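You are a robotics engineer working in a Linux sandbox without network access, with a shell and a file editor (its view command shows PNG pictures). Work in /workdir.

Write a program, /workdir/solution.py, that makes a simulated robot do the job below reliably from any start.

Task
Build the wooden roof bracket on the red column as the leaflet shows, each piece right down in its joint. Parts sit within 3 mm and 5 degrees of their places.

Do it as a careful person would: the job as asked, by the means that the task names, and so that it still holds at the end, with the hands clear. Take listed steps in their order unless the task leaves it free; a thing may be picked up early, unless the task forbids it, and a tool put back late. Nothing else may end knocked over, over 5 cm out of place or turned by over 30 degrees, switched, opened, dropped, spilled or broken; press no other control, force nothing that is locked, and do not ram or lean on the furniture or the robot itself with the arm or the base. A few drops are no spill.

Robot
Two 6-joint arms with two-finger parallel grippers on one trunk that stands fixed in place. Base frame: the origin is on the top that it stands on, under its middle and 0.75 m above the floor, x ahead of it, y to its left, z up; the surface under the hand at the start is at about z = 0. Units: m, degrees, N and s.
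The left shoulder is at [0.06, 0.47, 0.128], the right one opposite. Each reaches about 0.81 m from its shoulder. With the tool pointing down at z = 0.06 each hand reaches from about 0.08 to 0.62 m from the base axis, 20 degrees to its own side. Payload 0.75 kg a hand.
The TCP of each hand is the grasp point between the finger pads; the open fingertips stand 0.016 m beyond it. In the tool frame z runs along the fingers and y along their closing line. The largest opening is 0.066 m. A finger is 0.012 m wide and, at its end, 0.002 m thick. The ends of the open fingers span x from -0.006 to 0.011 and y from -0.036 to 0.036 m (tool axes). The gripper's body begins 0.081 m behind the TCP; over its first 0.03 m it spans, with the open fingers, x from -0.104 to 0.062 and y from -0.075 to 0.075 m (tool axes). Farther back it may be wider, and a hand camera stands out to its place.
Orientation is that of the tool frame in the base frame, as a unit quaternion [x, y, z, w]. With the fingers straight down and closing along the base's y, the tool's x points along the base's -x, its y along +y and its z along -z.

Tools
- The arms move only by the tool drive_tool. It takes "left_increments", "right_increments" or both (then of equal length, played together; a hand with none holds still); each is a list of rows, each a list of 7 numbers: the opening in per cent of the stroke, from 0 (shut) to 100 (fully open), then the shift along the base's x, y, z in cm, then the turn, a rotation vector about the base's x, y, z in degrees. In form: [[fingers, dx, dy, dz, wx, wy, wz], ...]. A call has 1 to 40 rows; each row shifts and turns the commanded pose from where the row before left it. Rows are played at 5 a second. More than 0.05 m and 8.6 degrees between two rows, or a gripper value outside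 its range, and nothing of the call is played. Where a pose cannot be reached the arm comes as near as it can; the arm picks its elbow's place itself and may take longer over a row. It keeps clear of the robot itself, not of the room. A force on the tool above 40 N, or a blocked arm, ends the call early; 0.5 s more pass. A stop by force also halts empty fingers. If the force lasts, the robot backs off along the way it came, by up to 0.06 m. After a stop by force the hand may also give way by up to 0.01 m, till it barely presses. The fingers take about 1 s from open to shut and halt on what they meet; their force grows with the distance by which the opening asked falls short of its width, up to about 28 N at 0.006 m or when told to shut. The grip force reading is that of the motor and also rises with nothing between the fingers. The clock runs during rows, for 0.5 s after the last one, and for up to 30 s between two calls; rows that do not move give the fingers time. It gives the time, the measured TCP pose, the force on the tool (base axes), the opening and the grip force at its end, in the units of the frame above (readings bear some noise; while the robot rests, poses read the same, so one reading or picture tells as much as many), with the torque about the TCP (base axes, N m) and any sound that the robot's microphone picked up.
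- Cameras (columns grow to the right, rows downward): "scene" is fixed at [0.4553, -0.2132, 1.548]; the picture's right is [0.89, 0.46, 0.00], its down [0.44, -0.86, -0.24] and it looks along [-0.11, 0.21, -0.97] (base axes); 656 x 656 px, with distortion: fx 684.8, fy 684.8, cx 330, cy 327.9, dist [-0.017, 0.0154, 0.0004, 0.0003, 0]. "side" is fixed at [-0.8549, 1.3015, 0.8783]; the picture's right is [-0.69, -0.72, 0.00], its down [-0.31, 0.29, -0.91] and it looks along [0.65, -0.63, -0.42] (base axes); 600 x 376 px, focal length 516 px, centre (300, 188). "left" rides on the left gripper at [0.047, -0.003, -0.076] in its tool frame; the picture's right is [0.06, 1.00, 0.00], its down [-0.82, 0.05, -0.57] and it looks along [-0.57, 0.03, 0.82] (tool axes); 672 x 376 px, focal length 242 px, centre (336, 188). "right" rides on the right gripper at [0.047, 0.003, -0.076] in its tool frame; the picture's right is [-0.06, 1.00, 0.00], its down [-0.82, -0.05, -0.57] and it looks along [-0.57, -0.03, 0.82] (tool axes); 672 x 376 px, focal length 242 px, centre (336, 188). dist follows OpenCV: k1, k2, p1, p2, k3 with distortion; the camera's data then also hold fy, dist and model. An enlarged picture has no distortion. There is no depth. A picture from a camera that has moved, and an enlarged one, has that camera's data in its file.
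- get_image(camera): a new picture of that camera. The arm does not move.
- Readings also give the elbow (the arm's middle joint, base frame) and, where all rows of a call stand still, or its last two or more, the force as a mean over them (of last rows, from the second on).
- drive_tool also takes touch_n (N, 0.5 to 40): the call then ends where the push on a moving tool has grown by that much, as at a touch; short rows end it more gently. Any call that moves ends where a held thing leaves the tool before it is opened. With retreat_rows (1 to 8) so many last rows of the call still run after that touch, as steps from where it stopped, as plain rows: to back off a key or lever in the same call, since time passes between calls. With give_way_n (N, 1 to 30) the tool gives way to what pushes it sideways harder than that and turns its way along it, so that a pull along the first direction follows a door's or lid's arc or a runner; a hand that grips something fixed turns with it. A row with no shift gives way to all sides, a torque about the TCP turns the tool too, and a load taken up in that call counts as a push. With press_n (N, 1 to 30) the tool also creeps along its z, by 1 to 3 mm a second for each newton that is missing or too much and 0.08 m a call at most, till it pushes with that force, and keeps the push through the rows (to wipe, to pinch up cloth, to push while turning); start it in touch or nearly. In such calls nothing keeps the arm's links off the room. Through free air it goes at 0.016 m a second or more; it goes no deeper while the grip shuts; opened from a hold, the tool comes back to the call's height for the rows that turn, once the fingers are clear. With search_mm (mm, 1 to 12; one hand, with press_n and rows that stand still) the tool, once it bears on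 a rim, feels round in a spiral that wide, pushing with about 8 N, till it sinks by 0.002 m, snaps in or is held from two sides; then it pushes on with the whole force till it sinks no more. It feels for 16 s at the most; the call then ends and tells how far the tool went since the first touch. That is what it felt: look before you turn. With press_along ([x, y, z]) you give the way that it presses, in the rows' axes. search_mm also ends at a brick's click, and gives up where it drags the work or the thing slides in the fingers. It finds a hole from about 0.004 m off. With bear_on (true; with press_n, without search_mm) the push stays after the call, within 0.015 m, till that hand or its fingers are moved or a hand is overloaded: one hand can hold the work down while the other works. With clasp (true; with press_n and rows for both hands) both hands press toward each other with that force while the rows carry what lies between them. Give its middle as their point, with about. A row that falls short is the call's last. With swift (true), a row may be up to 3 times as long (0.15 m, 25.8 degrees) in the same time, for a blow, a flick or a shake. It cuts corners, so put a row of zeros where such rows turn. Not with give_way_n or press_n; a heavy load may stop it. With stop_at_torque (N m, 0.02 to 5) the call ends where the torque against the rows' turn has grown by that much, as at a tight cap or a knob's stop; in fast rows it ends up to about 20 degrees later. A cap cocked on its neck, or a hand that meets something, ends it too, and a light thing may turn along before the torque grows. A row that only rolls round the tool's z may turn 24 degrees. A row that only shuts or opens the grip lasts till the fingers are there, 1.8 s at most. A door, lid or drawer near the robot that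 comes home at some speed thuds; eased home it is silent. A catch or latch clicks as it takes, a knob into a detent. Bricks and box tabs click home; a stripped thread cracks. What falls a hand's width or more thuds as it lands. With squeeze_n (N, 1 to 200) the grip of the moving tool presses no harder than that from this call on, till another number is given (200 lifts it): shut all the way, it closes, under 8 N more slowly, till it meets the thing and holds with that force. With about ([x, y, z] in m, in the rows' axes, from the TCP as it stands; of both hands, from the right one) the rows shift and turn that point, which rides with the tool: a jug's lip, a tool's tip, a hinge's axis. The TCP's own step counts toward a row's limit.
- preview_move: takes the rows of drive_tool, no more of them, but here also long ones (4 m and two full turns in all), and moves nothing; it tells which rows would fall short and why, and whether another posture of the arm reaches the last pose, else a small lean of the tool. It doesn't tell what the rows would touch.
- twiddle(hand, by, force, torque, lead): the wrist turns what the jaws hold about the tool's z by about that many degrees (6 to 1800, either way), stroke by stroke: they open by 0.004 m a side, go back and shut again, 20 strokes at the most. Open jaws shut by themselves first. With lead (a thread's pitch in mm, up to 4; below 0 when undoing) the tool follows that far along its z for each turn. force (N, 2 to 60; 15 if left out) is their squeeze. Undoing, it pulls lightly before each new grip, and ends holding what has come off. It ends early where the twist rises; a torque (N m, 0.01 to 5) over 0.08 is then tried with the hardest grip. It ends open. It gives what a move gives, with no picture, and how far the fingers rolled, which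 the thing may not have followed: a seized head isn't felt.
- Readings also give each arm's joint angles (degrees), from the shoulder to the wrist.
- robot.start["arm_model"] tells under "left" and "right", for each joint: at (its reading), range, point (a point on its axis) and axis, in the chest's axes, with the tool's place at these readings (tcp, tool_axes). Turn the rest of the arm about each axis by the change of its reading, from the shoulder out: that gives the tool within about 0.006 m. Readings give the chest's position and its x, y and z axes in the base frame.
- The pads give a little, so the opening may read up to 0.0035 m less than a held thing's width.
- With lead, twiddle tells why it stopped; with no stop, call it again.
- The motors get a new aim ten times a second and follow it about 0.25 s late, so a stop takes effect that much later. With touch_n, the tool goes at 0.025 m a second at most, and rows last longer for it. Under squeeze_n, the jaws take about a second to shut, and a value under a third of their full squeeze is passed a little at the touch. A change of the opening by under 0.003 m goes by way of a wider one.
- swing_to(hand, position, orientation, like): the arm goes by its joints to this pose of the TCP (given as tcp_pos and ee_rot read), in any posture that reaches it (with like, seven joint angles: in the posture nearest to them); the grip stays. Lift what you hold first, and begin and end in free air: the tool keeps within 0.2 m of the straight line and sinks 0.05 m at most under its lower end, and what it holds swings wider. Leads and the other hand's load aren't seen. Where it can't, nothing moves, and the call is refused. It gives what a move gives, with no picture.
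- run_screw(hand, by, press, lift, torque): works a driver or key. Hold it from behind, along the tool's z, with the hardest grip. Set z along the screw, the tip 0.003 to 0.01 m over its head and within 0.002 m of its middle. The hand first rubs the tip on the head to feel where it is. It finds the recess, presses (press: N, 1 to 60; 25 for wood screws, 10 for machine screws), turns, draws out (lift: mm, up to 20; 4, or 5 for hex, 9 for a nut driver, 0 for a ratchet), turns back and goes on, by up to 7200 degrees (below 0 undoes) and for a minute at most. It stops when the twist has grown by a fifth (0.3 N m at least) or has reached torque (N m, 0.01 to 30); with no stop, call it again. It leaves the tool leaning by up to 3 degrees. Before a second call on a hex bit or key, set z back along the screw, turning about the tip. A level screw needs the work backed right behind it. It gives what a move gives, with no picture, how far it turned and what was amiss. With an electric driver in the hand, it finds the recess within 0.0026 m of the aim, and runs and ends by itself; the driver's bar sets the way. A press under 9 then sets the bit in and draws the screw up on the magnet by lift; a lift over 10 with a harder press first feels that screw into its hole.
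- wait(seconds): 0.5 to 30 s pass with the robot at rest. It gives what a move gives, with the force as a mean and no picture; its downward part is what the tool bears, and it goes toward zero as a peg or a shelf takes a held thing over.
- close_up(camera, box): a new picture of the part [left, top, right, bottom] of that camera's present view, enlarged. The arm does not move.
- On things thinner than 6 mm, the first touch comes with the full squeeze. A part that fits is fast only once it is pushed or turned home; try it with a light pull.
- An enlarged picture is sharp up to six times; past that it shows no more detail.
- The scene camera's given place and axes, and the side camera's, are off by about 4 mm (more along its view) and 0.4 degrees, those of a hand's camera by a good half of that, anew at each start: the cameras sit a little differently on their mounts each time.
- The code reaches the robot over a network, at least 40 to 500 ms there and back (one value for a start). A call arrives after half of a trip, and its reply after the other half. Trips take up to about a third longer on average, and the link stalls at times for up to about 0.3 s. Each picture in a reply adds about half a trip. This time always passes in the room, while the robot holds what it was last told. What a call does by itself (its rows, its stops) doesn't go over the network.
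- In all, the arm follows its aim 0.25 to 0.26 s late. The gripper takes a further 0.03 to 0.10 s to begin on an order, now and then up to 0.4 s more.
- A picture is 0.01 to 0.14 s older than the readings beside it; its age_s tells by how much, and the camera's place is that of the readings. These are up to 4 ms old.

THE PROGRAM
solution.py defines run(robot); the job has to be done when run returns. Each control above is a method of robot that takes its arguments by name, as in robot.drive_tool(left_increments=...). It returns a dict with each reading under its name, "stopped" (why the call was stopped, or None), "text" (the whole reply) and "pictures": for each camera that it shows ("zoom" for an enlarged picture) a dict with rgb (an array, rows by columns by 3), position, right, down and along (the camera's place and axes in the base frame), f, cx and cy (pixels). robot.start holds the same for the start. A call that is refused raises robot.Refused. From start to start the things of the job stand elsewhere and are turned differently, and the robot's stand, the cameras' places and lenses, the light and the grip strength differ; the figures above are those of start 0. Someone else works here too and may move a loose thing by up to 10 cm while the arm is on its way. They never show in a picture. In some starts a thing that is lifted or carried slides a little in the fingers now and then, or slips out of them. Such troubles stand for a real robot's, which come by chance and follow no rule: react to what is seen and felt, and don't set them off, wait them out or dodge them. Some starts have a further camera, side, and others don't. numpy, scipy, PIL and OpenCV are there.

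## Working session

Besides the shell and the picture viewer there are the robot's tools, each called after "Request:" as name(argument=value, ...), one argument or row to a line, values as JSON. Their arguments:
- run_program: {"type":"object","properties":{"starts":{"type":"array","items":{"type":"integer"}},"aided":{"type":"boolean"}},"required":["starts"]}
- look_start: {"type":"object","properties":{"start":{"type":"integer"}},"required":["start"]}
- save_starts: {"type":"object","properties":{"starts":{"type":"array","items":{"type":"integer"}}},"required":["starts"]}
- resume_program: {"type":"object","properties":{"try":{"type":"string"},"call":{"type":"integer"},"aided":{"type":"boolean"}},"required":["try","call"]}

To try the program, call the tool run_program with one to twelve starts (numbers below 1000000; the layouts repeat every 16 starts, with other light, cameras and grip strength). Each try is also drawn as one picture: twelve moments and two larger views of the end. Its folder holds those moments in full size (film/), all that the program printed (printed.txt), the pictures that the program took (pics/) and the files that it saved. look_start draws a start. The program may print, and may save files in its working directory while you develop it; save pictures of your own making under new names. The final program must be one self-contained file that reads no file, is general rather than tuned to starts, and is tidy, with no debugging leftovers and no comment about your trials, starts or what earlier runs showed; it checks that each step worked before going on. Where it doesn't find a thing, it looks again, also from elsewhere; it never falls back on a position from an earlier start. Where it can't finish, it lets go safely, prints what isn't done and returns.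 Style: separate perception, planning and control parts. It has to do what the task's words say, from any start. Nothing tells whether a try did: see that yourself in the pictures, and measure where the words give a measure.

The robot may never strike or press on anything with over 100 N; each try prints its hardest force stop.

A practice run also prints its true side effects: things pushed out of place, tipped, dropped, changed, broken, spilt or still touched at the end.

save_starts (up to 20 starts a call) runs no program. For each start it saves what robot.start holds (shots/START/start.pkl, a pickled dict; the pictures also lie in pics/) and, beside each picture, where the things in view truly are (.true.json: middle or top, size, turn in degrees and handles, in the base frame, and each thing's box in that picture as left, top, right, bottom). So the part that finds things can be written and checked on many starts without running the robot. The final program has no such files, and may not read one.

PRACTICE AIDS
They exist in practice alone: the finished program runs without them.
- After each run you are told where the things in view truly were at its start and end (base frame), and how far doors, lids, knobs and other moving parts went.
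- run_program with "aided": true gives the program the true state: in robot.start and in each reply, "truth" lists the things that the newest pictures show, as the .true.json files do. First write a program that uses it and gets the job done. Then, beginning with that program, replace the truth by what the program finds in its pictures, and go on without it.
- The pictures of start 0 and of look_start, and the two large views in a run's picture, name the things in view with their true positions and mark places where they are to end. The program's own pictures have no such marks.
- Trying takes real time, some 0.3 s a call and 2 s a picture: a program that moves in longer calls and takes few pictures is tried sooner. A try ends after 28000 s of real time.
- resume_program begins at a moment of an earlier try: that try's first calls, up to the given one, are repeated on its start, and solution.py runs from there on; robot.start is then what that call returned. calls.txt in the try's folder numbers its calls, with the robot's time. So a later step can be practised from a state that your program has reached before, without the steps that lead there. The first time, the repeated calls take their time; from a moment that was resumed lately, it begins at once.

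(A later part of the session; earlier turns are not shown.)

View /workdir/runs/020_start1/film.png

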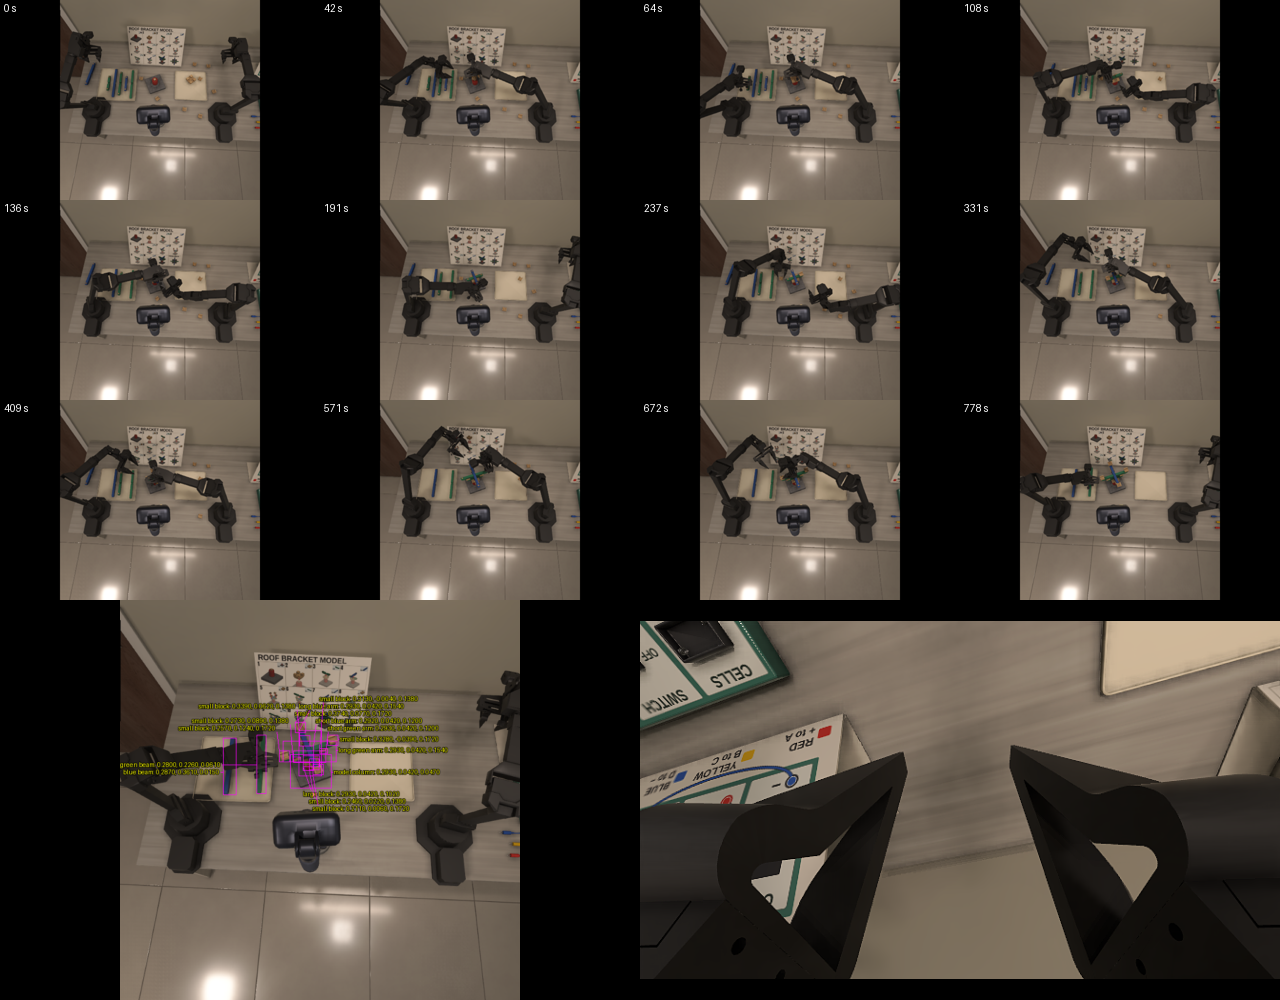

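```bash
cd /workdir; cat > /tmp/t.py <<'E'
import pickle,numpy as np,sys
np.set_printoptions(precision=2,suppress=True,linewidth=220)
M=pickle.load(open('runs/020_start1/moves.pkl','rb')); D=180/np.pi
print(len(M))
# find long runs of small moves
i=0; runs=[]
while i<len(M):
    j=i
    while j<len(M) and M[j][0]==M[i][0] and np.abs(M[j][5]-M[j][2]).max()*D<2.5: j+=1
    if j-i>25: runs.append((i,j))
    i=max(j,i+1)
print(runs)
i,j=runs[int(sys.argv[1])]; q0=M[i][1]; print(q0*D)
for m in M[i:min(j,i+42)]:
    print((m[5]-m[4])*D,' q',(m[4]-q0)*D,' dq',(m[4]-m[1])*D)
E
python3 /tmp/t.py -2
```

```text
507
[(72, 120), (158, 198), (210, 256), (342, 396), (406, 453)]
[ 59.22  28.65  55.11   0.49  92.56 -50.4 ]
[ 0.22  0.07 -0.64 -0.69  0.25  0.08]  q [-0.02  0.63 -0.11 -0.23  0.6   0.15]  dq [-0.02  0.63 -0.11 -0.23  0.6   0.15]
[ 0.23 -0.16 -1.12 -0.53  0.35 -0.09]  q [-0.04  0.55 -0.43 -0.04  0.42  0.24]  dq [-0.02 -0.08 -0.32  0.18 -0.18  0.08]
[ 0.24 -0.28 -0.38 -0.69  0.07 -0.03]  q [-0.07  0.59 -1.04 -0.38  1.13  0.18]  dq [-0.09  0.01 -0.38 -0.45  0.62 -0.14]
[ 0.16  0.23 -0.35 -0.41  0.28 -0.11]  q [-0.09  0.64 -0.94 -0.04  0.84  0.2 ]  dq [-0.01  0.05  0.1   0.33 -0.29  0.01]
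[ 0.13 -0.04 -0.33 -0.4   0.21 -0.13]  q [-0.06  1.01 -0.86  0.03  1.3   0.22]  dq [0.02 0.37 0.08 0.07 0.46 0.03]
[ 0.14 -0.55 -0.16 -0.48 -0.17 -0.12]  q [-0.08  1.19 -1.45  0.02  1.6   0.21]  dq [-0.01  0.19 -0.59 -0.01  0.3  -0.01]
[ 0.1  -0.69 -0.12 -0.44 -0.02 -0.15]  q [-0.04  1.02 -1.62 -0.03  1.37  0.24]  dq [ 0.04 -0.18 -0.17 -0.05 -0.23  0.03]
[ 0.11 -0.5   0.39 -0.52  0.02 -0.15]  q [-0.05  1.14 -1.44  0.    1.4   0.24]  dq [-0.    0.13  0.18  0.03  0.03 -0.  ]
[ 0.14 -0.37 -0.14 -0.96  0.23 -0.12]  q [-0.08  1.14 -1.04  0.02  1.23  0.21]  dq [-0.11  0.03  0.35 -0.08 -0.17 -0.13]
[ 0.1  -0.67 -0.66 -0.58  0.14 -0.16]  q [-0.1   1.06 -1.12 -0.09  1.4   0.17]  dq [-0.03 -0.08 -0.08 -0.11  0.17 -0.03]
[ 0.1  -0.37 -0.48 -0.43 -0.   -0.17]  q [-0.13  1.09 -1.44  0.01  1.46  0.16]  dq [-0.03  0.03 -0.32  0.1   0.06 -0.02]
[ 0.16 -0.01 -0.43 -0.37  0.12 -0.27]  q [-0.21  1.58 -1.36  0.04  1.34  0.23]  dq [-0.08  0.49  0.09  0.04 -0.12  0.08]
[ 0.21 -1.4  -0.36 -0.45 -0.21 -0.16]  q [-0.35  1.5  -1.34  0.29  1.62  0.12]  dq [-0.13 -0.08  0.02  0.25  0.28 -0.11]
[ 0.14 -1.35 -0.45 -0.39  0.21 -0.15]  q [-0.42  1.33 -1.6   0.57  1.11  0.08]  dq [-0.07 -0.17 -0.27  0.28 -0.51 -0.04]
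[ 0.06 -1.04 -0.29 -0.34  0.1  -0.22]  q [-0.41  1.34 -1.63  0.75  1.93  0.11]  dq [ 0.01  0.01 -0.03  0.17  0.82  0.03]
[ 0.08 -0.91 -0.19 -0.51 -0.28 -0.21]  q [-0.43  1.22 -1.73  0.84  1.79  0.1 ]  dq [-0.02 -0.12 -0.1   0.09 -0.13 -0.01]
[ 0.09 -0.17 -0.26 -0.7   0.52 -0.17]  q [-0.45  1.19 -1.66  0.68  1.19  0.06]  dq [-0.09 -0.    0.05 -0.3  -0.53 -0.13]
[ 0.06 -0.2  -0.21 -0.32  0.28 -0.23]  q [-0.51  1.29 -1.72  0.76  2.17  0.02]  dq [-0.06  0.11 -0.05  0.08  0.98 -0.04]
[ 0.04 -0.74  0.32 -0.35  0.01 -0.26]  q [-0.54  1.45 -2.25  0.94  1.84  0.  ]  dq [-0.03  0.16 -0.53  0.18 -0.33 -0.02]
[ 0.04 -1.65  0.1  -0.48  0.13 -0.26]  q [-0.58  1.2  -1.17  1.23  1.8  -0.02]  dq [-0.03 -0.25  1.08  0.29 -0.04 -0.02]
[ 0.05 -0.38 -0.9  -0.54  0.29 -0.39]  q [-0.62  1.07 -1.11  1.21  1.63  0.1 ]  dq [-0.04 -0.13  0.06 -0.02 -0.17  0.12]
[ 0.02 -0.38 -0.84 -0.41  0.26 -0.14]  q [-0.63  1.15 -1.4   1.21  1.75 -0.48]  dq [-0.02  0.08 -0.3   0.    0.12 -0.58]
[-0.02 -0.98 -0.58 -0.44  0.24 -0.08]  q [-0.61  1.22 -1.54  1.31  1.57 -0.45]  dq [ 0.02  0.07 -0.13  0.1  -0.18  0.03]
[ 0.01 -0.93 -0.63 -0.84  0.43 -0.16]  q [-0.64  1.18 -1.48  1.07  1.46 -0.35]  dq [-0.12  0.13 -0.14 -0.37 -0.04 -0.07]
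[-0.08 -0.91 -0.74 -0.35  0.71 -0.16]  q [-0.64  1.15 -1.47  1.07  1.47 -0.35]  dq [-0.01 -0.02  0.01  0.    0.01 -0.01]
[-0.04 -0.83 -0.7  -0.35  0.33 -0.13]  q [-0.69  1.07 -1.51  1.21  1.93 -0.37]  dq [-0.04 -0.08 -0.04  0.14  0.46 -0.02]
[-0.03 -0.43 -0.51 -0.35 -0.3  -0.1 ]  q [-0.74  1.15 -1.72  1.33  2.05 -0.41]  dq [-0.05  0.08 -0.21  0.12  0.12 -0.04]
[-0.1  -0.23 -0.51 -0.18  0.23 -0.12]  q [-0.72  1.08 -1.59  1.29  1.41 -0.41]  dq [ 0.02 -0.07  0.13 -0.04 -0.63  0.  ]
[-0.03 -0.11 -0.47 -0.44  0.36 -0.09]  q [-0.79  1.03 -1.5   1.67  1.82 -0.44]  dq [-0.07 -0.06  0.09  0.38  0.4  -0.03]
[-0.02 -0.4   0.28 -0.53 -0.59 -0.16]  q [-0.86  1.38 -2.16  1.68  2.35 -0.39]  dq [-0.07  0.36 -0.66  0.02  0.53  0.04]
[ 0.36 -0.3  -0.11 -0.74  0.15 -0.26]  q [-0.82  1.41 -1.63  0.95  1.27 -0.29]  dq [ 0.04  0.03  0.53 -0.73 -1.08  0.1 ]
[ 0.3  -1.6   0.19 -0.6  -0.42 -0.08]  q [-0.57  1.39 -2.07  0.89  2.54 -0.44]  dq [ 0.25 -0.03 -0.44 -0.06  1.27 -0.15]
[ 0.21 -0.39 -0.45 -0.42  0.32 -0.12]  q [-0.56  1.46 -1.29  1.09  1.22 -0.44]  dq [ 0.01  0.07  0.77  0.2  -1.32  0.  ]
[ 0.17 -1.72  0.47 -0.5  -0.51 -0.2 ]  q [-0.52  1.33 -2.34  1.09  2.51 -0.36]  dq [ 0.04 -0.13 -1.05  0.01  1.29  0.08]
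[ 0.17 -0.13  0.11 -0.35  0.12 -0.26]  q [-0.51  1.34 -1.85  0.94  1.56 -0.29]  dq [ 0.01  0.01  0.49 -0.15 -0.95  0.06]
[ 0.18 -0.68 -0.01 -0.64 -0.27 -0.14]  q [-0.53  1.31 -1.86  1.01  2.51 -0.39]  dq [-0.09 -0.03 -0.   -0.07  0.96 -0.11]
[ 0.11 -0.49  0.58 -0.45 -0.36 -0.18]  q [-0.49  1.47 -2.45  1.04  1.79 -0.35]  dq [ 0.04  0.17 -0.59  0.03 -0.72  0.04]
[ 0.12 -0.77  0.61 -0.64 -0.13 -0.17]  q [-0.5   1.44 -1.63  1.12  2.03 -0.36]  dq [-0.01 -0.04  0.82  0.07  0.24 -0.01]
[ 0.15 -0.75  0.25 -0.7  -0.44 -0.15]  q [-0.53  1.38 -2.03  1.1   2.26 -0.38]  dq [-0.03 -0.06 -0.4  -0.01  0.23 -0.02]
[ 0.16 -0.46  0.7  -0.38 -0.55 -0.13]  q [-0.54  1.45 -2.35  1.06  1.94 -0.4 ]  dq [-0.01  0.07 -0.32 -0.04 -0.32 -0.02]
[ 0.15 -0.69  0.23 -0.54  0.05 -0.14]  q [-0.54  1.34 -1.04  1.22  1.42 -0.4 ]  dq [ 0.   -0.12  1.31  0.16 -0.52 -0.01]
[ 0.11 -1.48 -0.49 -0.58  0.04 -0.15]  q [-0.5   1.05 -1.04  0.86  1.5  -0.39]  dq [ 0.03 -0.29 -0.   -0.36  0.08  0.01]
```

```bash
cd /workdir; ls; ls runs | tail -5; wc -l src/*.py dev/*.py; cat solution.py; cat src/a_geometry.py src/b_parts.py
```

```text
dev
pics
runs
shots
solution.py
src
start0
017_start6
017_start9
018_start1
019_start1
020_start1
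   222 src/a_geometry.py
   137 src/b_parts.py
   242 src/c_model.py
   292 src/d_tracker.py
   180 src/e_finder.py
   181 src/f_eyes.py
   314 src/g_planner.py
   121 src/h_drive.py
   193 src/i_job.py
    59 dev/base.py
    45 dev/bundle.py
    51 dev/bundle2.py
    49 dev/ctl.py
    44 dev/fitfinger.py
    31 dev/fitgeo.py
    76 dev/hooks.py
    17 dev/motion.py
    34 dev/parts_param.py
     8 dev/sheet.py
    10 dev/show.py
    24 dev/test_find.py
    37 dev/test_plan.py
    24 dev/tint.py
    13 dev/viz.py
  2404 total
import sys; sys.path.insert(0,'/workdir/dev')
from hooks import run
"""Builds the wooden roof bracket on the red column.

Parts of this file:
  geometry    rigid motions, and solid models of the pieces and of the hand
  perception  finds the pieces in pictures and fits their models to the edges seen there
  planning    chooses arm, grasp, viewpoint and path, clear of everything known
  control     moves the arms, makes up for their friction, and works through the leaflet

Lengths are in metres and angles in radians, unless a name or a comment says otherwise.
"""
import itertools
from collections import Counter
from dataclasses import dataclass
from functools import cached_property

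import cv2
import numpy as np
from scipy.linalg import block_diag
from scipy.spatial import ConvexHull
from scipy.spatial.transform import Rotation

# =============================================================================================
# Geometry
# =============================================================================================

MM = 0.001
DEG = np.pi / 180
UP = np.array([0.0, 0.0, 1.0])
norm = np.linalg.norm


def rot_x(angle):
    c, s = np.cos(angle), np.sin(angle)
    return np.array([[1, 0, 0], [0, c, -s], [0, s, c]])


def rot_y(angle):
    c, s = np.cos(angle), np.sin(angle)
    return np.array([[c, 0, s], [0, 1, 0], [-s, 0, c]])


def rot_z(angle):
    c, s = np.cos(angle), np.sin(angle)
    return np.array([[c, -s, 0], [s, c, 0], [0, 0, 1]])


def to_matrix(turn):
    return cv2.Rodrigues(np.asarray(turn, float))[0]


def to_turn(matrix):
    return Rotation.from_matrix(matrix).as_rotvec()


def pose(place=(0, 0, 0), axes=None):
    result = np.eye(4)
    result[:3, 3] = place
    if axes is not None:
        result[:3, :3] = axes
    return result


def inverse(frame):
    return pose(-frame[:3, :3].T @ frame[:3, 3], frame[:3, :3].T)


def apply(frame, points):
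    return np.asarray(points) @ frame[:3, :3].T + frame[:3, 3]


def shifted(frame, shift):
    return pose(frame[:3, 3] + shift, frame[:3, :3])


def nudged(frame, step):
    """The frame after a shift step[:3] and a turn step[3:], both in its own axes."""
    return frame @ pose(step[:3], to_matrix(step[3:]))


def step_between(first, second):
    """The step for which nudged(first, step) is second."""
    between = inverse(first) @ second
    return np.r_[between[:3, 3], to_turn(between[:3, :3])]


def blend(first, second, share):
    return nudged(first, step_between(first, second) * share)


def yaw_of(frame):
    return np.arctan2(frame[1, 0], frame[0, 0])


def tilt_of(frame):
    return np.arccos(np.clip(frame[2, 2], -1, 1))


def wrap(angle, period=2 * np.pi):
    return (angle + period / 2) % period - period / 2


def unit(vectors):
    return vectors / np.maximum(norm(vectors, axis=-1, keepdims=True), 1e-12)


NEUTRAL, WOOD, GREEN, BLUE, RED, STONE, BLACK = range(7)


class Solid:
    """A union of convex lumps, each of one colour, with points sampled along its edges."""

    def __init__(self, lumps, spacing=0.7 * MM):
        self.lumps = [np.asarray(corners, float) for corners, _ in lumps]
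        self.colours = np.array([colour for _, colour in lumps])
        hulls = [ConvexHull(corners) for corners in self.lumps]
        planes = [np.unique(np.round(hull.equations, 7), axis=0) for hull in hulls]
        self.planes = np.tile([0.0, 0.0, 0.0, -1.0], (len(planes), max(map(len, planes)), 1))
        for padded, own in zip(self.planes, planes):
            padded[:len(own)] = own
        self.corners = np.vstack(self.lumps)
        self.low, self.high = self.corners.min(0), self.corners.max(0)
        self.middle = (self.low + self.high) / 2
        self.radius = norm(self.corners - self.middle, axis=1).max()
        self.spacing = spacing
        if spacing:
            self._sample_edges(hulls)

    def gap(self, points):
        """About how far each point is outside the solid; negative inside."""
        return (self.planes[..., :3] @ points.T + self.planes[..., 3:]).max(1).min(0)

    def cast(self, origin, rays):
        """For each ray: how many of its lengths lie before the solid, and the colour met."""
        rate = self.planes[..., :3] @ rays.T
        height = self.planes @ np.r_[origin, 1]
        crossing = -height[..., None] / np.where(np.abs(rate) < 1e-12, 1e-12, rate)
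        enter = np.where(rate <= -1e-12, crossing, 0.0).max(1)
        leave = np.where(rate > -1e-12, crossing, np.inf).min(1)
        depth = np.where(enter < leave, enter, np.inf)
        return depth.min(0), self.colours[depth.argmin(0)]

    @cached_property
    def skin(self):
        """Points all over the surface, the closer together the thinner the lump."""
        points = []
        for corners in self.lumps:
            hull = ConvexHull(corners)
            spacing = np.clip(hull.volume ** (1 / 3) / 3.5, 3.5 * MM, 16 * MM)
            dense = [corners]
            for triangle in corners[hull.simplices]:
                count = int(2 * norm(triangle - np.roll(triangle, 1, axis=0), axis=1).max() / spacing) + 1
                shares = [(i, j, count - i - j) for i in range(count + 1) for j in range(count + 1 - i)]
                dense.append(np.array(shares) / count @ triangle)
            dense = np.vstack(dense)
            points += [corners, dense[np.unique(np.round(dense / spacing), axis=0, return_index=True)[1]]]
        return np.vstack(points)

    def _sample_edges(self, hulls):
        rows = []
        for hull, colour in zip(hulls, self.colours):
            for facet, neighbours in enumerate(hull.neighbors):
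                for corner, other in enumerate(neighbours):
                    faces = hull.equations[[facet, other], :3]
                    if other < facet or faces[0] @ faces[1] > 0.9999:
                        continue
                    start, end = hull.points[np.delete(hull.simplices[facet], corner)]
                    count = max(1, int(norm(end - start) / self.spacing))
                    points = start + np.outer((np.arange(count) + 0.5) / count, end - start)
                    common = np.r_[unit(end - start), faces.ravel(), colour, len(rows)]
                    rows.append(np.c_[points, np.tile(common, (count, 1)), np.arange(count)])
        rows = np.vstack(rows)
        points, first, second = rows[:, :3], rows[:, 6:9], rows[:, 9:12]
        cosine = np.sum(first * second, axis=1, keepdims=True)
        outside = np.ones(len(rows), bool)
        for this, that in ((first, second), (second, first)):
            over_face = points + 2e-5 * this - 2e-4 * unit(that - cosine * this)
            past_edge = points - 1e-5 * this + 2e-4 * unit(that - cosine * this)
            outside &= (self.gap(over_face) > 0) & (self.gap(past_edge) > 0)
        rows = rows[outside]
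        self.points, self.tangents = rows[:, :3], rows[:, 3:6]
        self.faces = rows[:, 6:12].reshape(-1, 2, 3)
        self.edge_colours, self.edge_ids, self.edge_ranks = rows[:, 12:].astype(int).T


class Body:
    """A frame, perhaps carried by another and perhaps with a shape."""

    def __init__(self, local, solid=None, carrier=None):
        self.local, self.solid, self.carrier = local.copy(), solid, carrier

    @property
    def world(self):
        return self.local if self.carrier is None else self.carrier.world @ self.local

    @property
    def middle(self):
        return apply(self.world, self.solid.middle)

    def chain(self):
        return [self] + (self.carrier.chain() if self.carrier else [])

    def hand_to(self, carrier):
        """Changes the carrier and keeps the pose."""
        self.local = self.world if carrier is None else inverse(carrier.world) @ self.world
        self.carrier = carrier


def square(side, z, x=0.0):
    return [(x + i * side / 2, j * side / 2, z) for i in (-1, 1) for j in (-1, 1)]


def ring(radius, z, count=32):
    angles = np.arange(count) * 2 * np.pi / count
    return [(radius * np.cos(angle), radius * np.sin(angle), z) for angle in angles]


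def box(xs, ys, zs):
    return list(itertools.product(xs, ys, zs))


def solid_from_mm(lumps, **options):
    return Solid([(np.array(corners) * MM, colour) for corners, colour in lumps], **options)
from a_geometry import *

# ---------------------------------------------------------------------------------------------
# The pieces, in millimetres: origin in the middle of the underside, x along the slot or the bar
# ---------------------------------------------------------------------------------------------

HALF_SLOT, CHAMFER = 8.4, 1.35


def peg(side, low, high, x=0.0):
    return square(side, low, x) + square(side, high - 1.25, x) + square(side - 2.5, high, x), WOOD


def small_block():
    lumps = [(square(21, 0) + square(28, 8) + square(28, 12), WOOD)]
    for y in (-1, 1):
        lumps.append((box((-14, 14), (y * HALF_SLOT, y * 14), (12, 20 - CHAMFER))
                      + box((-14, 14), (y * (HALF_SLOT + CHAMFER), y * 14), [20]), WOOD))
    return solid_from_mm(lumps)


def large_block():
    lumps = [(square(42, 0) + square(56, 14) + square(56, 21), WOOD)]
    wide, narrow = np.array([HALF_SLOT, 28]), np.array([HALF_SLOT + CHAMFER, 28])
    for x, y in itertools.product((-1, 1), repeat=2):
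        lumps.append((box(x * wide, y * wide, (21, 33 - CHAMFER)) + box(x * narrow, y * narrow, [33]), WOOD))
    return solid_from_mm(lumps)


def bar(colour, half, pegs):
    """A green bar is notched from above, a blue one from below."""
    if pegs:
        profile = [(half - 26, 0), (half - 15, 2), (half - 6, 6.5), (half, 13), (half, 22)]
    else:
        profile = [(half - 12, 0), (half, 9), (half, 14), (half - 8, 22)]
    if colour == GREEN:
        profile += [(HALF_SLOT, 0), (HALF_SLOT, 22 - CHAMFER), (HALF_SLOT + CHAMFER, 22)]
    else:
        profile += [(HALF_SLOT + CHAMFER, 0), (HALF_SLOT, CHAMFER), (HALF_SLOT, 22)]
    sides = (-7.95, 7.95)
    lumps = [([(end * x, y, z) for x, z in profile for y in sides], colour) for end in (-1, 1)]
    lumps.append((box((-HALF_SLOT, HALF_SLOT), sides, (0, 11) if colour == GREEN else (11, 22)), colour))
    return solid_from_mm(lumps + [peg(8, 22, 28, end * (half - 11)) for end in (-1, 1) if pegs])


def column():
    return solid_from_mm([(square(128.6, 0) + square(128.6, 19.3), STONE),
                          (ring(35.3, 19.3) + ring(35.3, 26) + ring(24, 31.7), STONE),
                          (ring(22, 32) + ring(22, 79.2) + ring(19.45, 85), RED), peg(16, 85, 94)])


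@dataclass(eq=False)
class Kind:
    name: str
    solid: Solid
    colour: int
    symmetry: int        # in how many turns about its z it looks the same
    toppled: tuple = ()  # the turns that lay it on its other faces
    grips: tuple = ()    # where the pads may go: x and z (mm), the hand's heading (degrees), and a cost

    @property
    def width(self):
        return 2 * self.solid.high[1]

    @property
    def is_bar(self):
        return self.solid.high[0] > 2 * self.width

    def alike(self, frame):
        """The poses in which it looks as it does in this one."""
        return [frame @ pose(axes=rot_z(2 * np.pi * turn / self.symmetry)) for turn in range(self.symmetry)]

    def rests(self, toppled):
        """Its poses on a surface at z = 0, with its middle over the origin."""
        turns = (np.eye(3),) + (self.toppled if toppled else ())
        return [pose(np.r_[-(turn @ self.solid.middle)[:2], -(self.solid.corners @ turn[2]).min()], turn)
                for turn in turns]


class Piece(Body):
    def __init__(self, kind, local):
        super().__init__(local, kind.solid)
        self.kind = kind

    def resting(self):
        """Its pose, made level if it is nearly upright on the table or in a tray."""
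        if tilt_of(self.world) > 4 * DEG:
            return self.world
        return pose(np.r_[self.world[:2, 3], np.clip(self.world[2, 3], 0, 4 * MM)], rot_z(yaw_of(self.world)))


ROLLED = (rot_x(90 * DEG), rot_x(180 * DEG))
COLUMN = Kind('column', column(), RED, 4)
LARGE = Kind('large block', large_block(), WOOD, 4, ROLLED + (rot_x(63.4 * DEG),), [(0, 16, 0, 0.0)])
SMALL = Kind('small block', small_block(), WOOD, 2, ROLLED + (rot_x(66.4 * DEG), rot_y(90 * DEG), rot_y(66.4 * DEG)),
             [(0, 13.5, 0, 0.0), (0, 11.5, 90, 1.5)])
BARS = [[Kind(name.format(word), bar(colour, half, pegs), colour, 2, ROLLED,
              [(end * x, 12, 0, x / 120 + 0.4 * (end > 0)) for x in spots for end in (-1, 1)])
         for word, colour in (('green', GREEN), ('blue', BLUE))]
        for name, half, pegs, spots in (('short {} arm', 62, True, (43,)), ('long {} arm', 100, True, (23, 80)),
                                        ('{} beam', 122, False, (28, 55)))]

# The leaflet is an A3 sheet that leans back; its origin is in the middle of its lower edge.
SHEET = np.array([(0, 210, 0), (0, -210, 0), (148, -210, 257), (148, 210, 257)]) * MM
LEAFLET = Solid([(np.vstack([SHEET, SHEET[:2] + [185 * MM, 0, 0]]), NEUTRAL)], spacing=None)


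# ---------------------------------------------------------------------------------------------
# The robot, in millimetres; the hand in the tool's axes, a finger with its origin on its pad
# ---------------------------------------------------------------------------------------------

def finger_tip(side):
    return box((-1.3, 8.6), (0, side * 1.7), [15.2]) + box((-11.8, 14.6), (side * 2.8, side * 15), [-14.8])


def finger(side):
    root = box((-11.8, 14.6), (0, side * 15), [-14.8]) + box((-23, 28), (0, side * 22), (-40, -54))
    return [(finger_tip(side), BLACK), (root, BLACK), (box((-19, 21), (0, side * 22), (-54, -80)), BLACK)]


def hulk(*lumps):
    """A solid that is only to be kept clear of."""
    return solid_from_mm([(corners, BLACK) for corners in lumps], spacing=None)


STROKE = 66 * MM
PAD = np.array([3, 0, 8]) * MM  # the point between the pads that bears on a piece
FINGERS = {side: solid_from_mm(finger(side), spacing=None) for side in (-1, 1)}
PALM = hulk(box((-28, 28), (-75, 75), (-79, -108)), box((20, 63), (-13, 13), (-70, -100)),
            box((-107, -92), (-25, 25), (-98, -128)) + box((-74, -25), (-25, 25), (-112, -146)),
            box((-38, 38), (-36, 36), (-108, -245)))
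LINK = hulk(box((-35, 35), (-40, 40), (-30, 310)))
ARM_BASE = hulk(ring(105, 0, 8) + ring(105, 25, 8), ring(72, 0, 8) + ring(72, 150, 8))
POLE = hulk(ring(45, 0, 8) + ring(36, 70, 8), ring(20, 50, 8) + [(x - 160, y, z) for x, y, z in ring(20, 610, 8)])
# What lies beyond the work area is not known, so the hands stay above it.
OUTSKIRTS = hulk(box((-300, 800), (-1300, -620), (0, 150)), box((-300, 800), (850, 1300), (0, 150)),
                 box((760, 900), (-1300, 1300), (0, 900)))
```

```bash
cd /workdir; cat src/c_model.py src/h_drive.py
```

```text
from b_parts import *

# =============================================================================================
# Model: what is known of the arms and of the work
# =============================================================================================

SIDES = ('left', 'right')
WAIST, SHOULDER = 0, 1

# Maps of the table have one cell for each point of AREA.
AREA_LOW, AREA_HIGH = np.array([-0.06, -0.62]), np.array([0.74, 0.82])
CELL = 2 * MM
AREA = np.stack(np.meshgrid(*(np.arange(a, b, CELL) for a, b in zip(AREA_LOW, AREA_HIGH)), indexing='ij'), axis=-1)


def to_cells(points):
    return (np.asarray(points)[..., :2] - AREA_LOW) / CELL


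def tool_pose(place, heading, lean=0.0):
    """The fingers point down, leaning towards the heading, with the camera behind them."""
    return pose(place, rot_z(heading) @ rot_y(np.pi - lean))


class Kinematics:
    """Six joints: waist, shoulder, elbow, forearm roll, wrist pitch and wrist roll."""

    def __init__(self, start, side):
        model = start['arm_model'][side]
        shoulder, elbow, wrist = np.array(model['point'])[[1, 3, 5]]
        self.shoulder = shoulder + start['chest position']
        self.lengths = norm([elbow - shoulder, wrist - elbow, model['tcp'] - wrist], axis=1)
        outward = np.cross(model['axis'][1], UP)
        self.crank = np.arctan2((elbow - shoulder) @ outward, (elbow - shoulder) @ UP) - model['at'][1] * DEG
        self.limits = np.delete(model['range'], 2, axis=0) * DEG + [5 * DEG, -5 * DEG]
        self.limits[2, 0] = self.crank + 15 * DEG
        self.limits[4, 0] = 12 * DEG

    def frames(self, joints):
        """The frames of upper arm, forearm and tool, each with z along it."""
        waist = rot_z(joints[0])
        upper = pose(self.shoulder, waist @ rot_y(joints[1] + self.crank))
        fore = pose(self.shoulder + upper[:3, 2] * self.lengths[0], waist @ rot_y(joints[1] + joints[2]))
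        axes = fore[:3, :3] @ rot_z(joints[3]) @ rot_y(joints[4]) @ rot_z(joints[5])
        return upper, fore, pose(fore[:3, 3] + fore[:3, 2] * self.lengths[1] + axes[:, 2] * self.lengths[2], axes)

    def tool(self, joints):
        return self.frames(joints)[2]

    def joints(self, tool):
        """The joint angles that come nearest to this pose of the tool."""
        upper, fore, hand = self.lengths
        wrist = tool[:3, 3] - tool[:3, 2] * hand - self.shoulder
        span = np.clip(norm(wrist), 0.05, upper + fore - 1e-6)
        waist, line = np.arctan2(wrist[1], wrist[0]), np.arctan2(norm(wrist[:2]), wrist[2])
        first = line - np.arccos((upper ** 2 + span ** 2 - fore ** 2) / (2 * upper * span))
        second = line + np.arccos((fore ** 2 + span ** 2 - upper ** 2) / (2 * fore * span))
        rest = (rot_z(waist) @ rot_y(second)).T @ tool[:3, :3]
        return np.array([waist, first - self.crank, second - first + self.crank, np.arctan2(rest[1, 2], rest[0, 2]),
                         np.arccos(np.clip(rest[2, 2], -1, 1)), np.arctan2(rest[2, 1], -rest[2, 0])])

    def leeway(self, joints):
        """How far the joints are from their limits; negative if the pose is out of reach."""
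        return min((joints - self.limits[:, 0]).min(), (self.limits[:, 1] - joints).min())

    def jacobian(self, joints, point):
        """Shift of a point on the tool, and the tool's turn, for each joint (base axes)."""
        upper, fore, tool = self.frames(joints)
        wrist = tool[:3, 3] - tool[:3, 2] * self.lengths[2]
        axes = np.array([UP, upper[:3, 1], upper[:3, 1], fore[:3, 2],
                         fore[:3, :3] @ rot_z(joints[3])[:, 1], tool[:3, 2]])
        pivots = np.array([self.shoulder, self.shoulder, fore[:3, 3], wrist, wrist, wrist])
        return np.c_[np.cross(axes, point - pivots), axes].T


def camera_pose(data):
    axes = np.column_stack([data['right'], data['down'], data['along']])
    return pose(data['position'], Rotation.from_matrix(axes).as_matrix())


class Hand:
    """One arm. Its tool truly is off the readings by a drift and a twist, which the looks find."""

    def __init__(self, start, side):
        self.side, self.kinematics = side, Kinematics(start, side)
        self.outward = 1 if side == 'left' else -1
        self.drift, self.twist, self.sightings = np.zeros(3), np.zeros(3), []
        self.tool = Body(np.eye(4))
        self.fingers = {sign: Body(np.eye(4), solid, self.tool) for sign, solid in FINGERS.items()}
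        self.palm = Body(np.eye(4), PALM, self.tool)
        self.links = [Body(np.eye(4), LINK), Body(np.eye(4), LINK)]
        self.base = Body(pose(self.kinematics.shoulder * [1, 1, 0]), ARM_BASE)
        self.held = None
        self.failures = []  # postures in which something did not work
        self.read(start)
        axes = Rotation.from_matrix(np.transpose(start['arm_model'][side]['tool_axes'])).as_matrix()
        self.mount = inverse(pose(self.reading[:3, 3], axes)) @ camera_pose(start['pictures'][side])
        self.camera = Body(self.mount, carrier=self.tool)

    @property
    def bodies(self):
        return [*self.fingers.values(), self.palm, *self.links]

    def read(self, reply):
        self.opening = reply[self.side + '_grip_width']
        for sign, body in self.fingers.items():
            body.local = pose((0, sign * self.opening / 2, 0))
        self.stand_at(pose(reply[self.side + '_tcp_pos'], Rotation.from_quat(reply[self.side + '_ee_rot']).as_matrix()))

    def stand_at(self, reading):
        self.reading, self.joints = reading, self.kinematics.joints(reading)
        self.tool.local = self.corrected(reading)
        self.links[0].local, self.links[1].local, _ = self.kinematics.frames(self.joints)

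    def corrected(self, reading):
        return pose(reading[:3, 3] + self.drift, reading[:3, :3] @ to_matrix(self.twist))

    def tool_at(self, joints):
        return self.corrected(self.kinematics.tool(joints))

    def joints_for(self, tool):
        return self.kinematics.joints(pose(tool[:3, 3] - self.drift, tool[:3, :3] @ to_matrix(-self.twist)))

    def note_sighting(self):
        """Takes drift and twist from the tool's fitted pose."""
        self.drift = self.tool.local[:3, 3] - self.reading[:3, 3]
        self.twist = to_turn(self.reading[:3, :3].T @ self.tool.local[:3, :3])
        self.sightings = [(joints, error) for joints, error in self.sightings if norm(joints - self.joints) > 0.15]
        self.sightings.append((self.joints, np.r_[self.drift, self.twist]))

    def recall(self, joints):
        """Takes drift and twist from the sightings in postures like this one."""
        if self.sightings:
            postures, errors = map(np.array, zip(*self.sightings))
            weights = 1 / (0.3 + norm((postures - joints) * [2, 2, 2, 1, 1, 0.5], axis=1)) ** 3
            self.drift, self.twist = np.split(np.average(errors, axis=0, weights=weights), 2)
            self.stand_at(self.reading)

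    def take(self, piece):
        """The closing fingers have centred the piece and turned two of its faces flush with them."""
        piece.hand_to(self.tool)
        axes = piece.local[:3, :3]
        across = axes[:, np.abs(axes[1]).argmax()]
        turn = Rotation.align_vectors([[0, np.sign(across[1]), 0]], [across])[0].as_matrix()
        pivot = apply(piece.local, np.clip(apply(inverse(piece.local), PAD), piece.solid.low, piece.solid.high))
        piece.local = pose(pivot, turn) @ pose(-pivot) @ piece.local
        piece.local[1, 3] -= apply(piece.local, piece.solid.middle)[1]
        self.held = piece

    def give_up(self):
        piece, self.held = self.held, None
        piece.hand_to(None)
        return piece


@dataclass(eq=False)
class Seat:
    """The place of one piece in the bracket."""
    kind: Kind
    nominal: np.ndarray          # its pose in the column's frame
    carrier: 'Seat' = None       # the seat that it moves with
    guides: tuple = ()           # the seats whose pieces it has to meet
    gates: tuple = ()            # how high above its place it enters a joint
    play: tuple = (0, 0, 0)      # how far it may stray: along, across and in yaw
    piece: Piece = None

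    @property
    def home(self):
        return inverse(self.carrier.nominal) @ self.nominal


def leaflet_seats():
    """The column's seat, then those of the pieces in the leaflet's order. Green lies along x."""
    column = Seat(COLUMN, np.eye(4))
    large = Seat(LARGE, pose(85 * MM * UP), column, (column,), (9 * MM,), (0.25 * MM, 0.25 * MM, 1.5 * DEG))
    seats, under, carriers = [column, large], (large,), (large, large)
    for tier, kinds in enumerate(BARS):
        level, ears, play = (106 + 34 * tier) * MM, 8 * MM if tier else 12 * MM, (0.8 * MM, 0.35 * MM, 0.5 * DEG)
        green = Seat(kinds[0], pose(level * UP), carriers[0], under, (ears,), play)
        blue = Seat(kinds[1], pose(level * UP, rot_z(90 * DEG)), carriers[1], under + (green,) * len(under),
                    (22 * MM, max(ears, 11 * MM)), play)
        carriers = (green, blue)
        under = tuple(Seat(SMALL, arm.nominal @ pose((end * (arm.kind.solid.high[0] - 11 * MM), 0, 22 * MM)),
                           arm, (arm,), (6 * MM,), (0.25 * MM, 0.25 * MM, 2 * DEG))
                      for arm in carriers for end in (-1, 1) if kinds is not BARS[-1])
        seats += carriers + under
    return seats


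class Site:
    """The hands, the bracket as far as it stands, and the pieces that lie about."""

    def __init__(self, start):
        self.hands = [Hand(start, side) for side in SIDES]
        self.seats = leaflet_seats()
        self.loose = []
        self.leaflet = None
        self.mishaps = 0  # once something has gone wrong, a piece may lie on its side
        self.fixtures = [Body(np.eye(4), POLE)] + [hand.base for hand in self.hands]
        self.rough = np.ones(AREA.shape[:2], np.float32)  # 0 where the table was seen to be bare and even

    @property
    def column(self):
        return self.seats[0].piece

    @property
    def built(self):
        return [seat.piece for seat in self.seats if seat.piece]

    @property
    def held(self):
        return [hand.held for hand in self.hands if hand.held]

    @property
    def empty(self):
        return [seat for seat in self.seats if not seat.piece]

    def seat_for(self, kind):
        """The next seat if it takes this kind, or else the last one that does."""
        return next(seat for seat in self.empty[:1] + self.empty[::-1] if seat.kind is kind)

    def target(self, seat):
        """Where a seat's piece belongs, given where its guides really are."""
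        if not all(guide.piece for guide in seat.guides):
            return self.column.world @ seat.nominal
        marks = np.array(box(*[(-8 * MM, 8 * MM)] * 3))
        ideal = np.vstack([apply(inverse(seat.nominal) @ guide.nominal, marks) for guide in seat.guides])
        real = np.vstack([apply(guide.piece.world, marks) for guide in seat.guides])
        axes = Rotation.align_vectors(real - real.mean(0), ideal - ideal.mean(0))[0].as_matrix()
        return pose(real.mean(0) - axes @ ideal.mean(0), axes)

    def other(self, hand):
        return self.hands[1 - self.hands.index(hand)]

    def missing(self):
        """The kinds of the pieces that are still needed and whose places are not known."""
        needed = Counter(seat.kind for seat in self.empty)
        return needed - Counter(piece.kind for piece in self.loose + self.held)

    def screens(self):
        """What may hide the pieces."""
        return self.fixtures + [body for hand in self.hands for body in hand.bodies]
from g_planner import *

# =============================================================================================
# Control: one arm
# =============================================================================================


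class Setback(Exception):
    """Something did not work, and the step has to be begun anew."""


class Drive:
    """Moves one arm. Each joint rests anywhere within a band of friction round its aim;
    the slack is where in that band it is taken to be."""

    def __init__(self, robot, hand):
        self.robot, self.hand, self.kinematics = robot, hand, hand.kinematics
        self.aim, self.command = hand.joints, hand.reading
        self.slack = np.zeros(6)
        self.opening = STROKE

    @property
    def band(self):
        reach = norm(self.hand.reading[:2, 3] - self.kinematics.shoulder[:2])
        return np.array([0.12, 0.15 + 0.75 * reach, 0.22, 0.13, 0.13, 0.14]) * DEG

    def play(self, aims, stride=0.03):
        """Sends the arm through these aims, in rows no longer than the stride."""
        hand, rows = self.hand, []
        joints, aim = hand.joints, self.aim
        for goal in aims:
            count = 1
            while True:
                tools = [self.command] + [self.kinematics.tool(each) for each in np.linspace(self.aim, goal, count + 1)[1:]]
                steps = np.array([np.r_[after[:3, 3] - before[:3, 3], to_turn(after[:3, :3] @ before[:3, :3].T)]
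                                  for before, after in zip(tools, tools[1:])])
                excess = max(norm(steps[:, :3], axis=1).max() / stride, norm(steps[:, 3:], axis=1).max() / (8 * DEG))
                if excess <= 1:
                    break
                count = max(count + 1, int(count * excess))
            rows += [[100 * self.opening / STROKE, *step[:3] * 100, *step[3:] / DEG] for step in steps]
            self.aim, self.command = goal, tools[-1]
        for first in range(0, len(rows), 40):
            reply = self.robot.drive_tool(**{hand.side + '_increments': np.array(rows[first:first + 40]).tolist()})
            hand.read(reply)
            if reply['stopped']:
                self.aim, self.command, self.slack = hand.joints, hand.reading, np.zeros(6)
                raise Setback(f'the {hand.side} arm was stopped: {reply["stopped"]}')
        moved = hand.joints - joints
        self.slack = np.where(np.abs(moved) > 0.15 * DEG, np.sign(moved) * self.band, self.slack + self.aim - aim - moved)
        if hand.held and self.opening == 0 and hand.opening < 8 * MM:
            raise Setback(f'the {hand.held.kind.name} has slipped out')

    def grip(self, opening):
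        self.opening = opening
        self.play([self.aim])

    def follow(self, path, stride=0.03):
        """Goes through these postures, allowing for sag and friction."""
        sag = self.aim - self.hand.joints - self.slack
        last = path[-1] - (path[-2] if len(path) > 1 else self.hand.joints)
        lead = np.clip(last / (0.3 * DEG), -1, 1) * self.band
        self.play([joints + sag for joints in path[:-1]] + [path[-1] + sag + lead], stride)
        self.slack = np.where(np.abs(last) > DEG, lead, self.slack)

    def nudge(self, change):
        """Turns some joints a little; one that has stuck is pushed harder than before."""
        way, band = np.sign(change), self.band
        push = np.maximum(band + np.abs(change), way * self.slack + np.maximum(0.07 * DEG, 0.6 * np.abs(change)))
        push = np.minimum(push, np.abs(change) + 3 * band + 0.2 * DEG)
        slack = np.where(way != 0, way * push, np.clip(self.slack, -0.4 * band, 0.4 * band))
        self.play([self.aim + slack - self.slack], 0.01)

    def misfit(self, body, goal, tolerance, on_arc):
        """How far a body on the tool is from its goal, and what each joint does about that (in tolerances).

        On the arc, it only has to be where the shoulder alone will bring it down to the goal.
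        """
        now = body.world
        error = np.r_[goal[:3, 3] - now[:3, 3], to_turn(goal[:3, :3] @ now[:3, :3].T)]
        effect = self.kinematics.jacobian(self.hand.joints, now[:3, 3])
        shear = np.eye(6)
        if on_arc:
            shear[:, 2] = -effect[:, SHOULDER] / effect[2, SHOULDER]
            shear[2, 2] = 1
        weigh = block_diag(goal[:3, :3].T, goal[:3, :3].T) @ shear / tolerance[:, None]
        return weigh @ error, weigh @ effect

    @staticmethod
    def within(error, factor=1.0):
        return max(norm(error[:2]), *np.abs(error[2:])) <= factor

    def settle(self, body, goal, tolerance, on_arc=False, tries=12):
        """Brings a body on the tool to its goal, stirring as few joints as will do."""
        for _ in range(tries):
            error, effect = self.misfit(body, goal, tolerance, on_arc)
            if self.within(error):
                return True
            best_cost, best = np.inf, None
            for chosen in map(np.array, itertools.islice(itertools.product((False, True), repeat=6), 1, None)):
                own = effect[:, chosen] * DEG
                turn = np.linalg.solve(own.T @ own + 0.5 * np.eye(chosen.sum()), own.T @ error)
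                cost = np.sum((error - own @ turn) ** 2) + 0.5 * turn @ turn + np.sum((0.06 * own) ** 2 + 0.01)
                if cost < best_cost:
                    best_cost, best = cost, np.zeros(6)
                    best[chosen] = 0.9 * turn * DEG
            self.nudge(best)
        return self.within(self.misfit(body, goal, tolerance, on_arc)[0])

    def sink(self, body, level, step=3 * MM):
        """Lowers a body on the tool to a level by the shoulder alone; False if it is held up on the way."""
        stuck = 0
        while (left := body.world[2, 3] - level) > 0.6 * MM and stuck < 3:
            lever = -self.kinematics.jacobian(self.hand.joints, body.world[:3, 3])[2, SHOULDER]
            self.nudge(np.eye(6)[SHOULDER] * min(left, step) / lever)
            stuck = stuck + 1 if body.world[2, 3] - level > left - 0.4 * MM else 0
        return stuck < 3

    def rise(self, height):
        """Lifts the tool by the shoulder alone."""
        self.follow([swung_up(self.hand, self.hand.joints, height)], 0.01)
```

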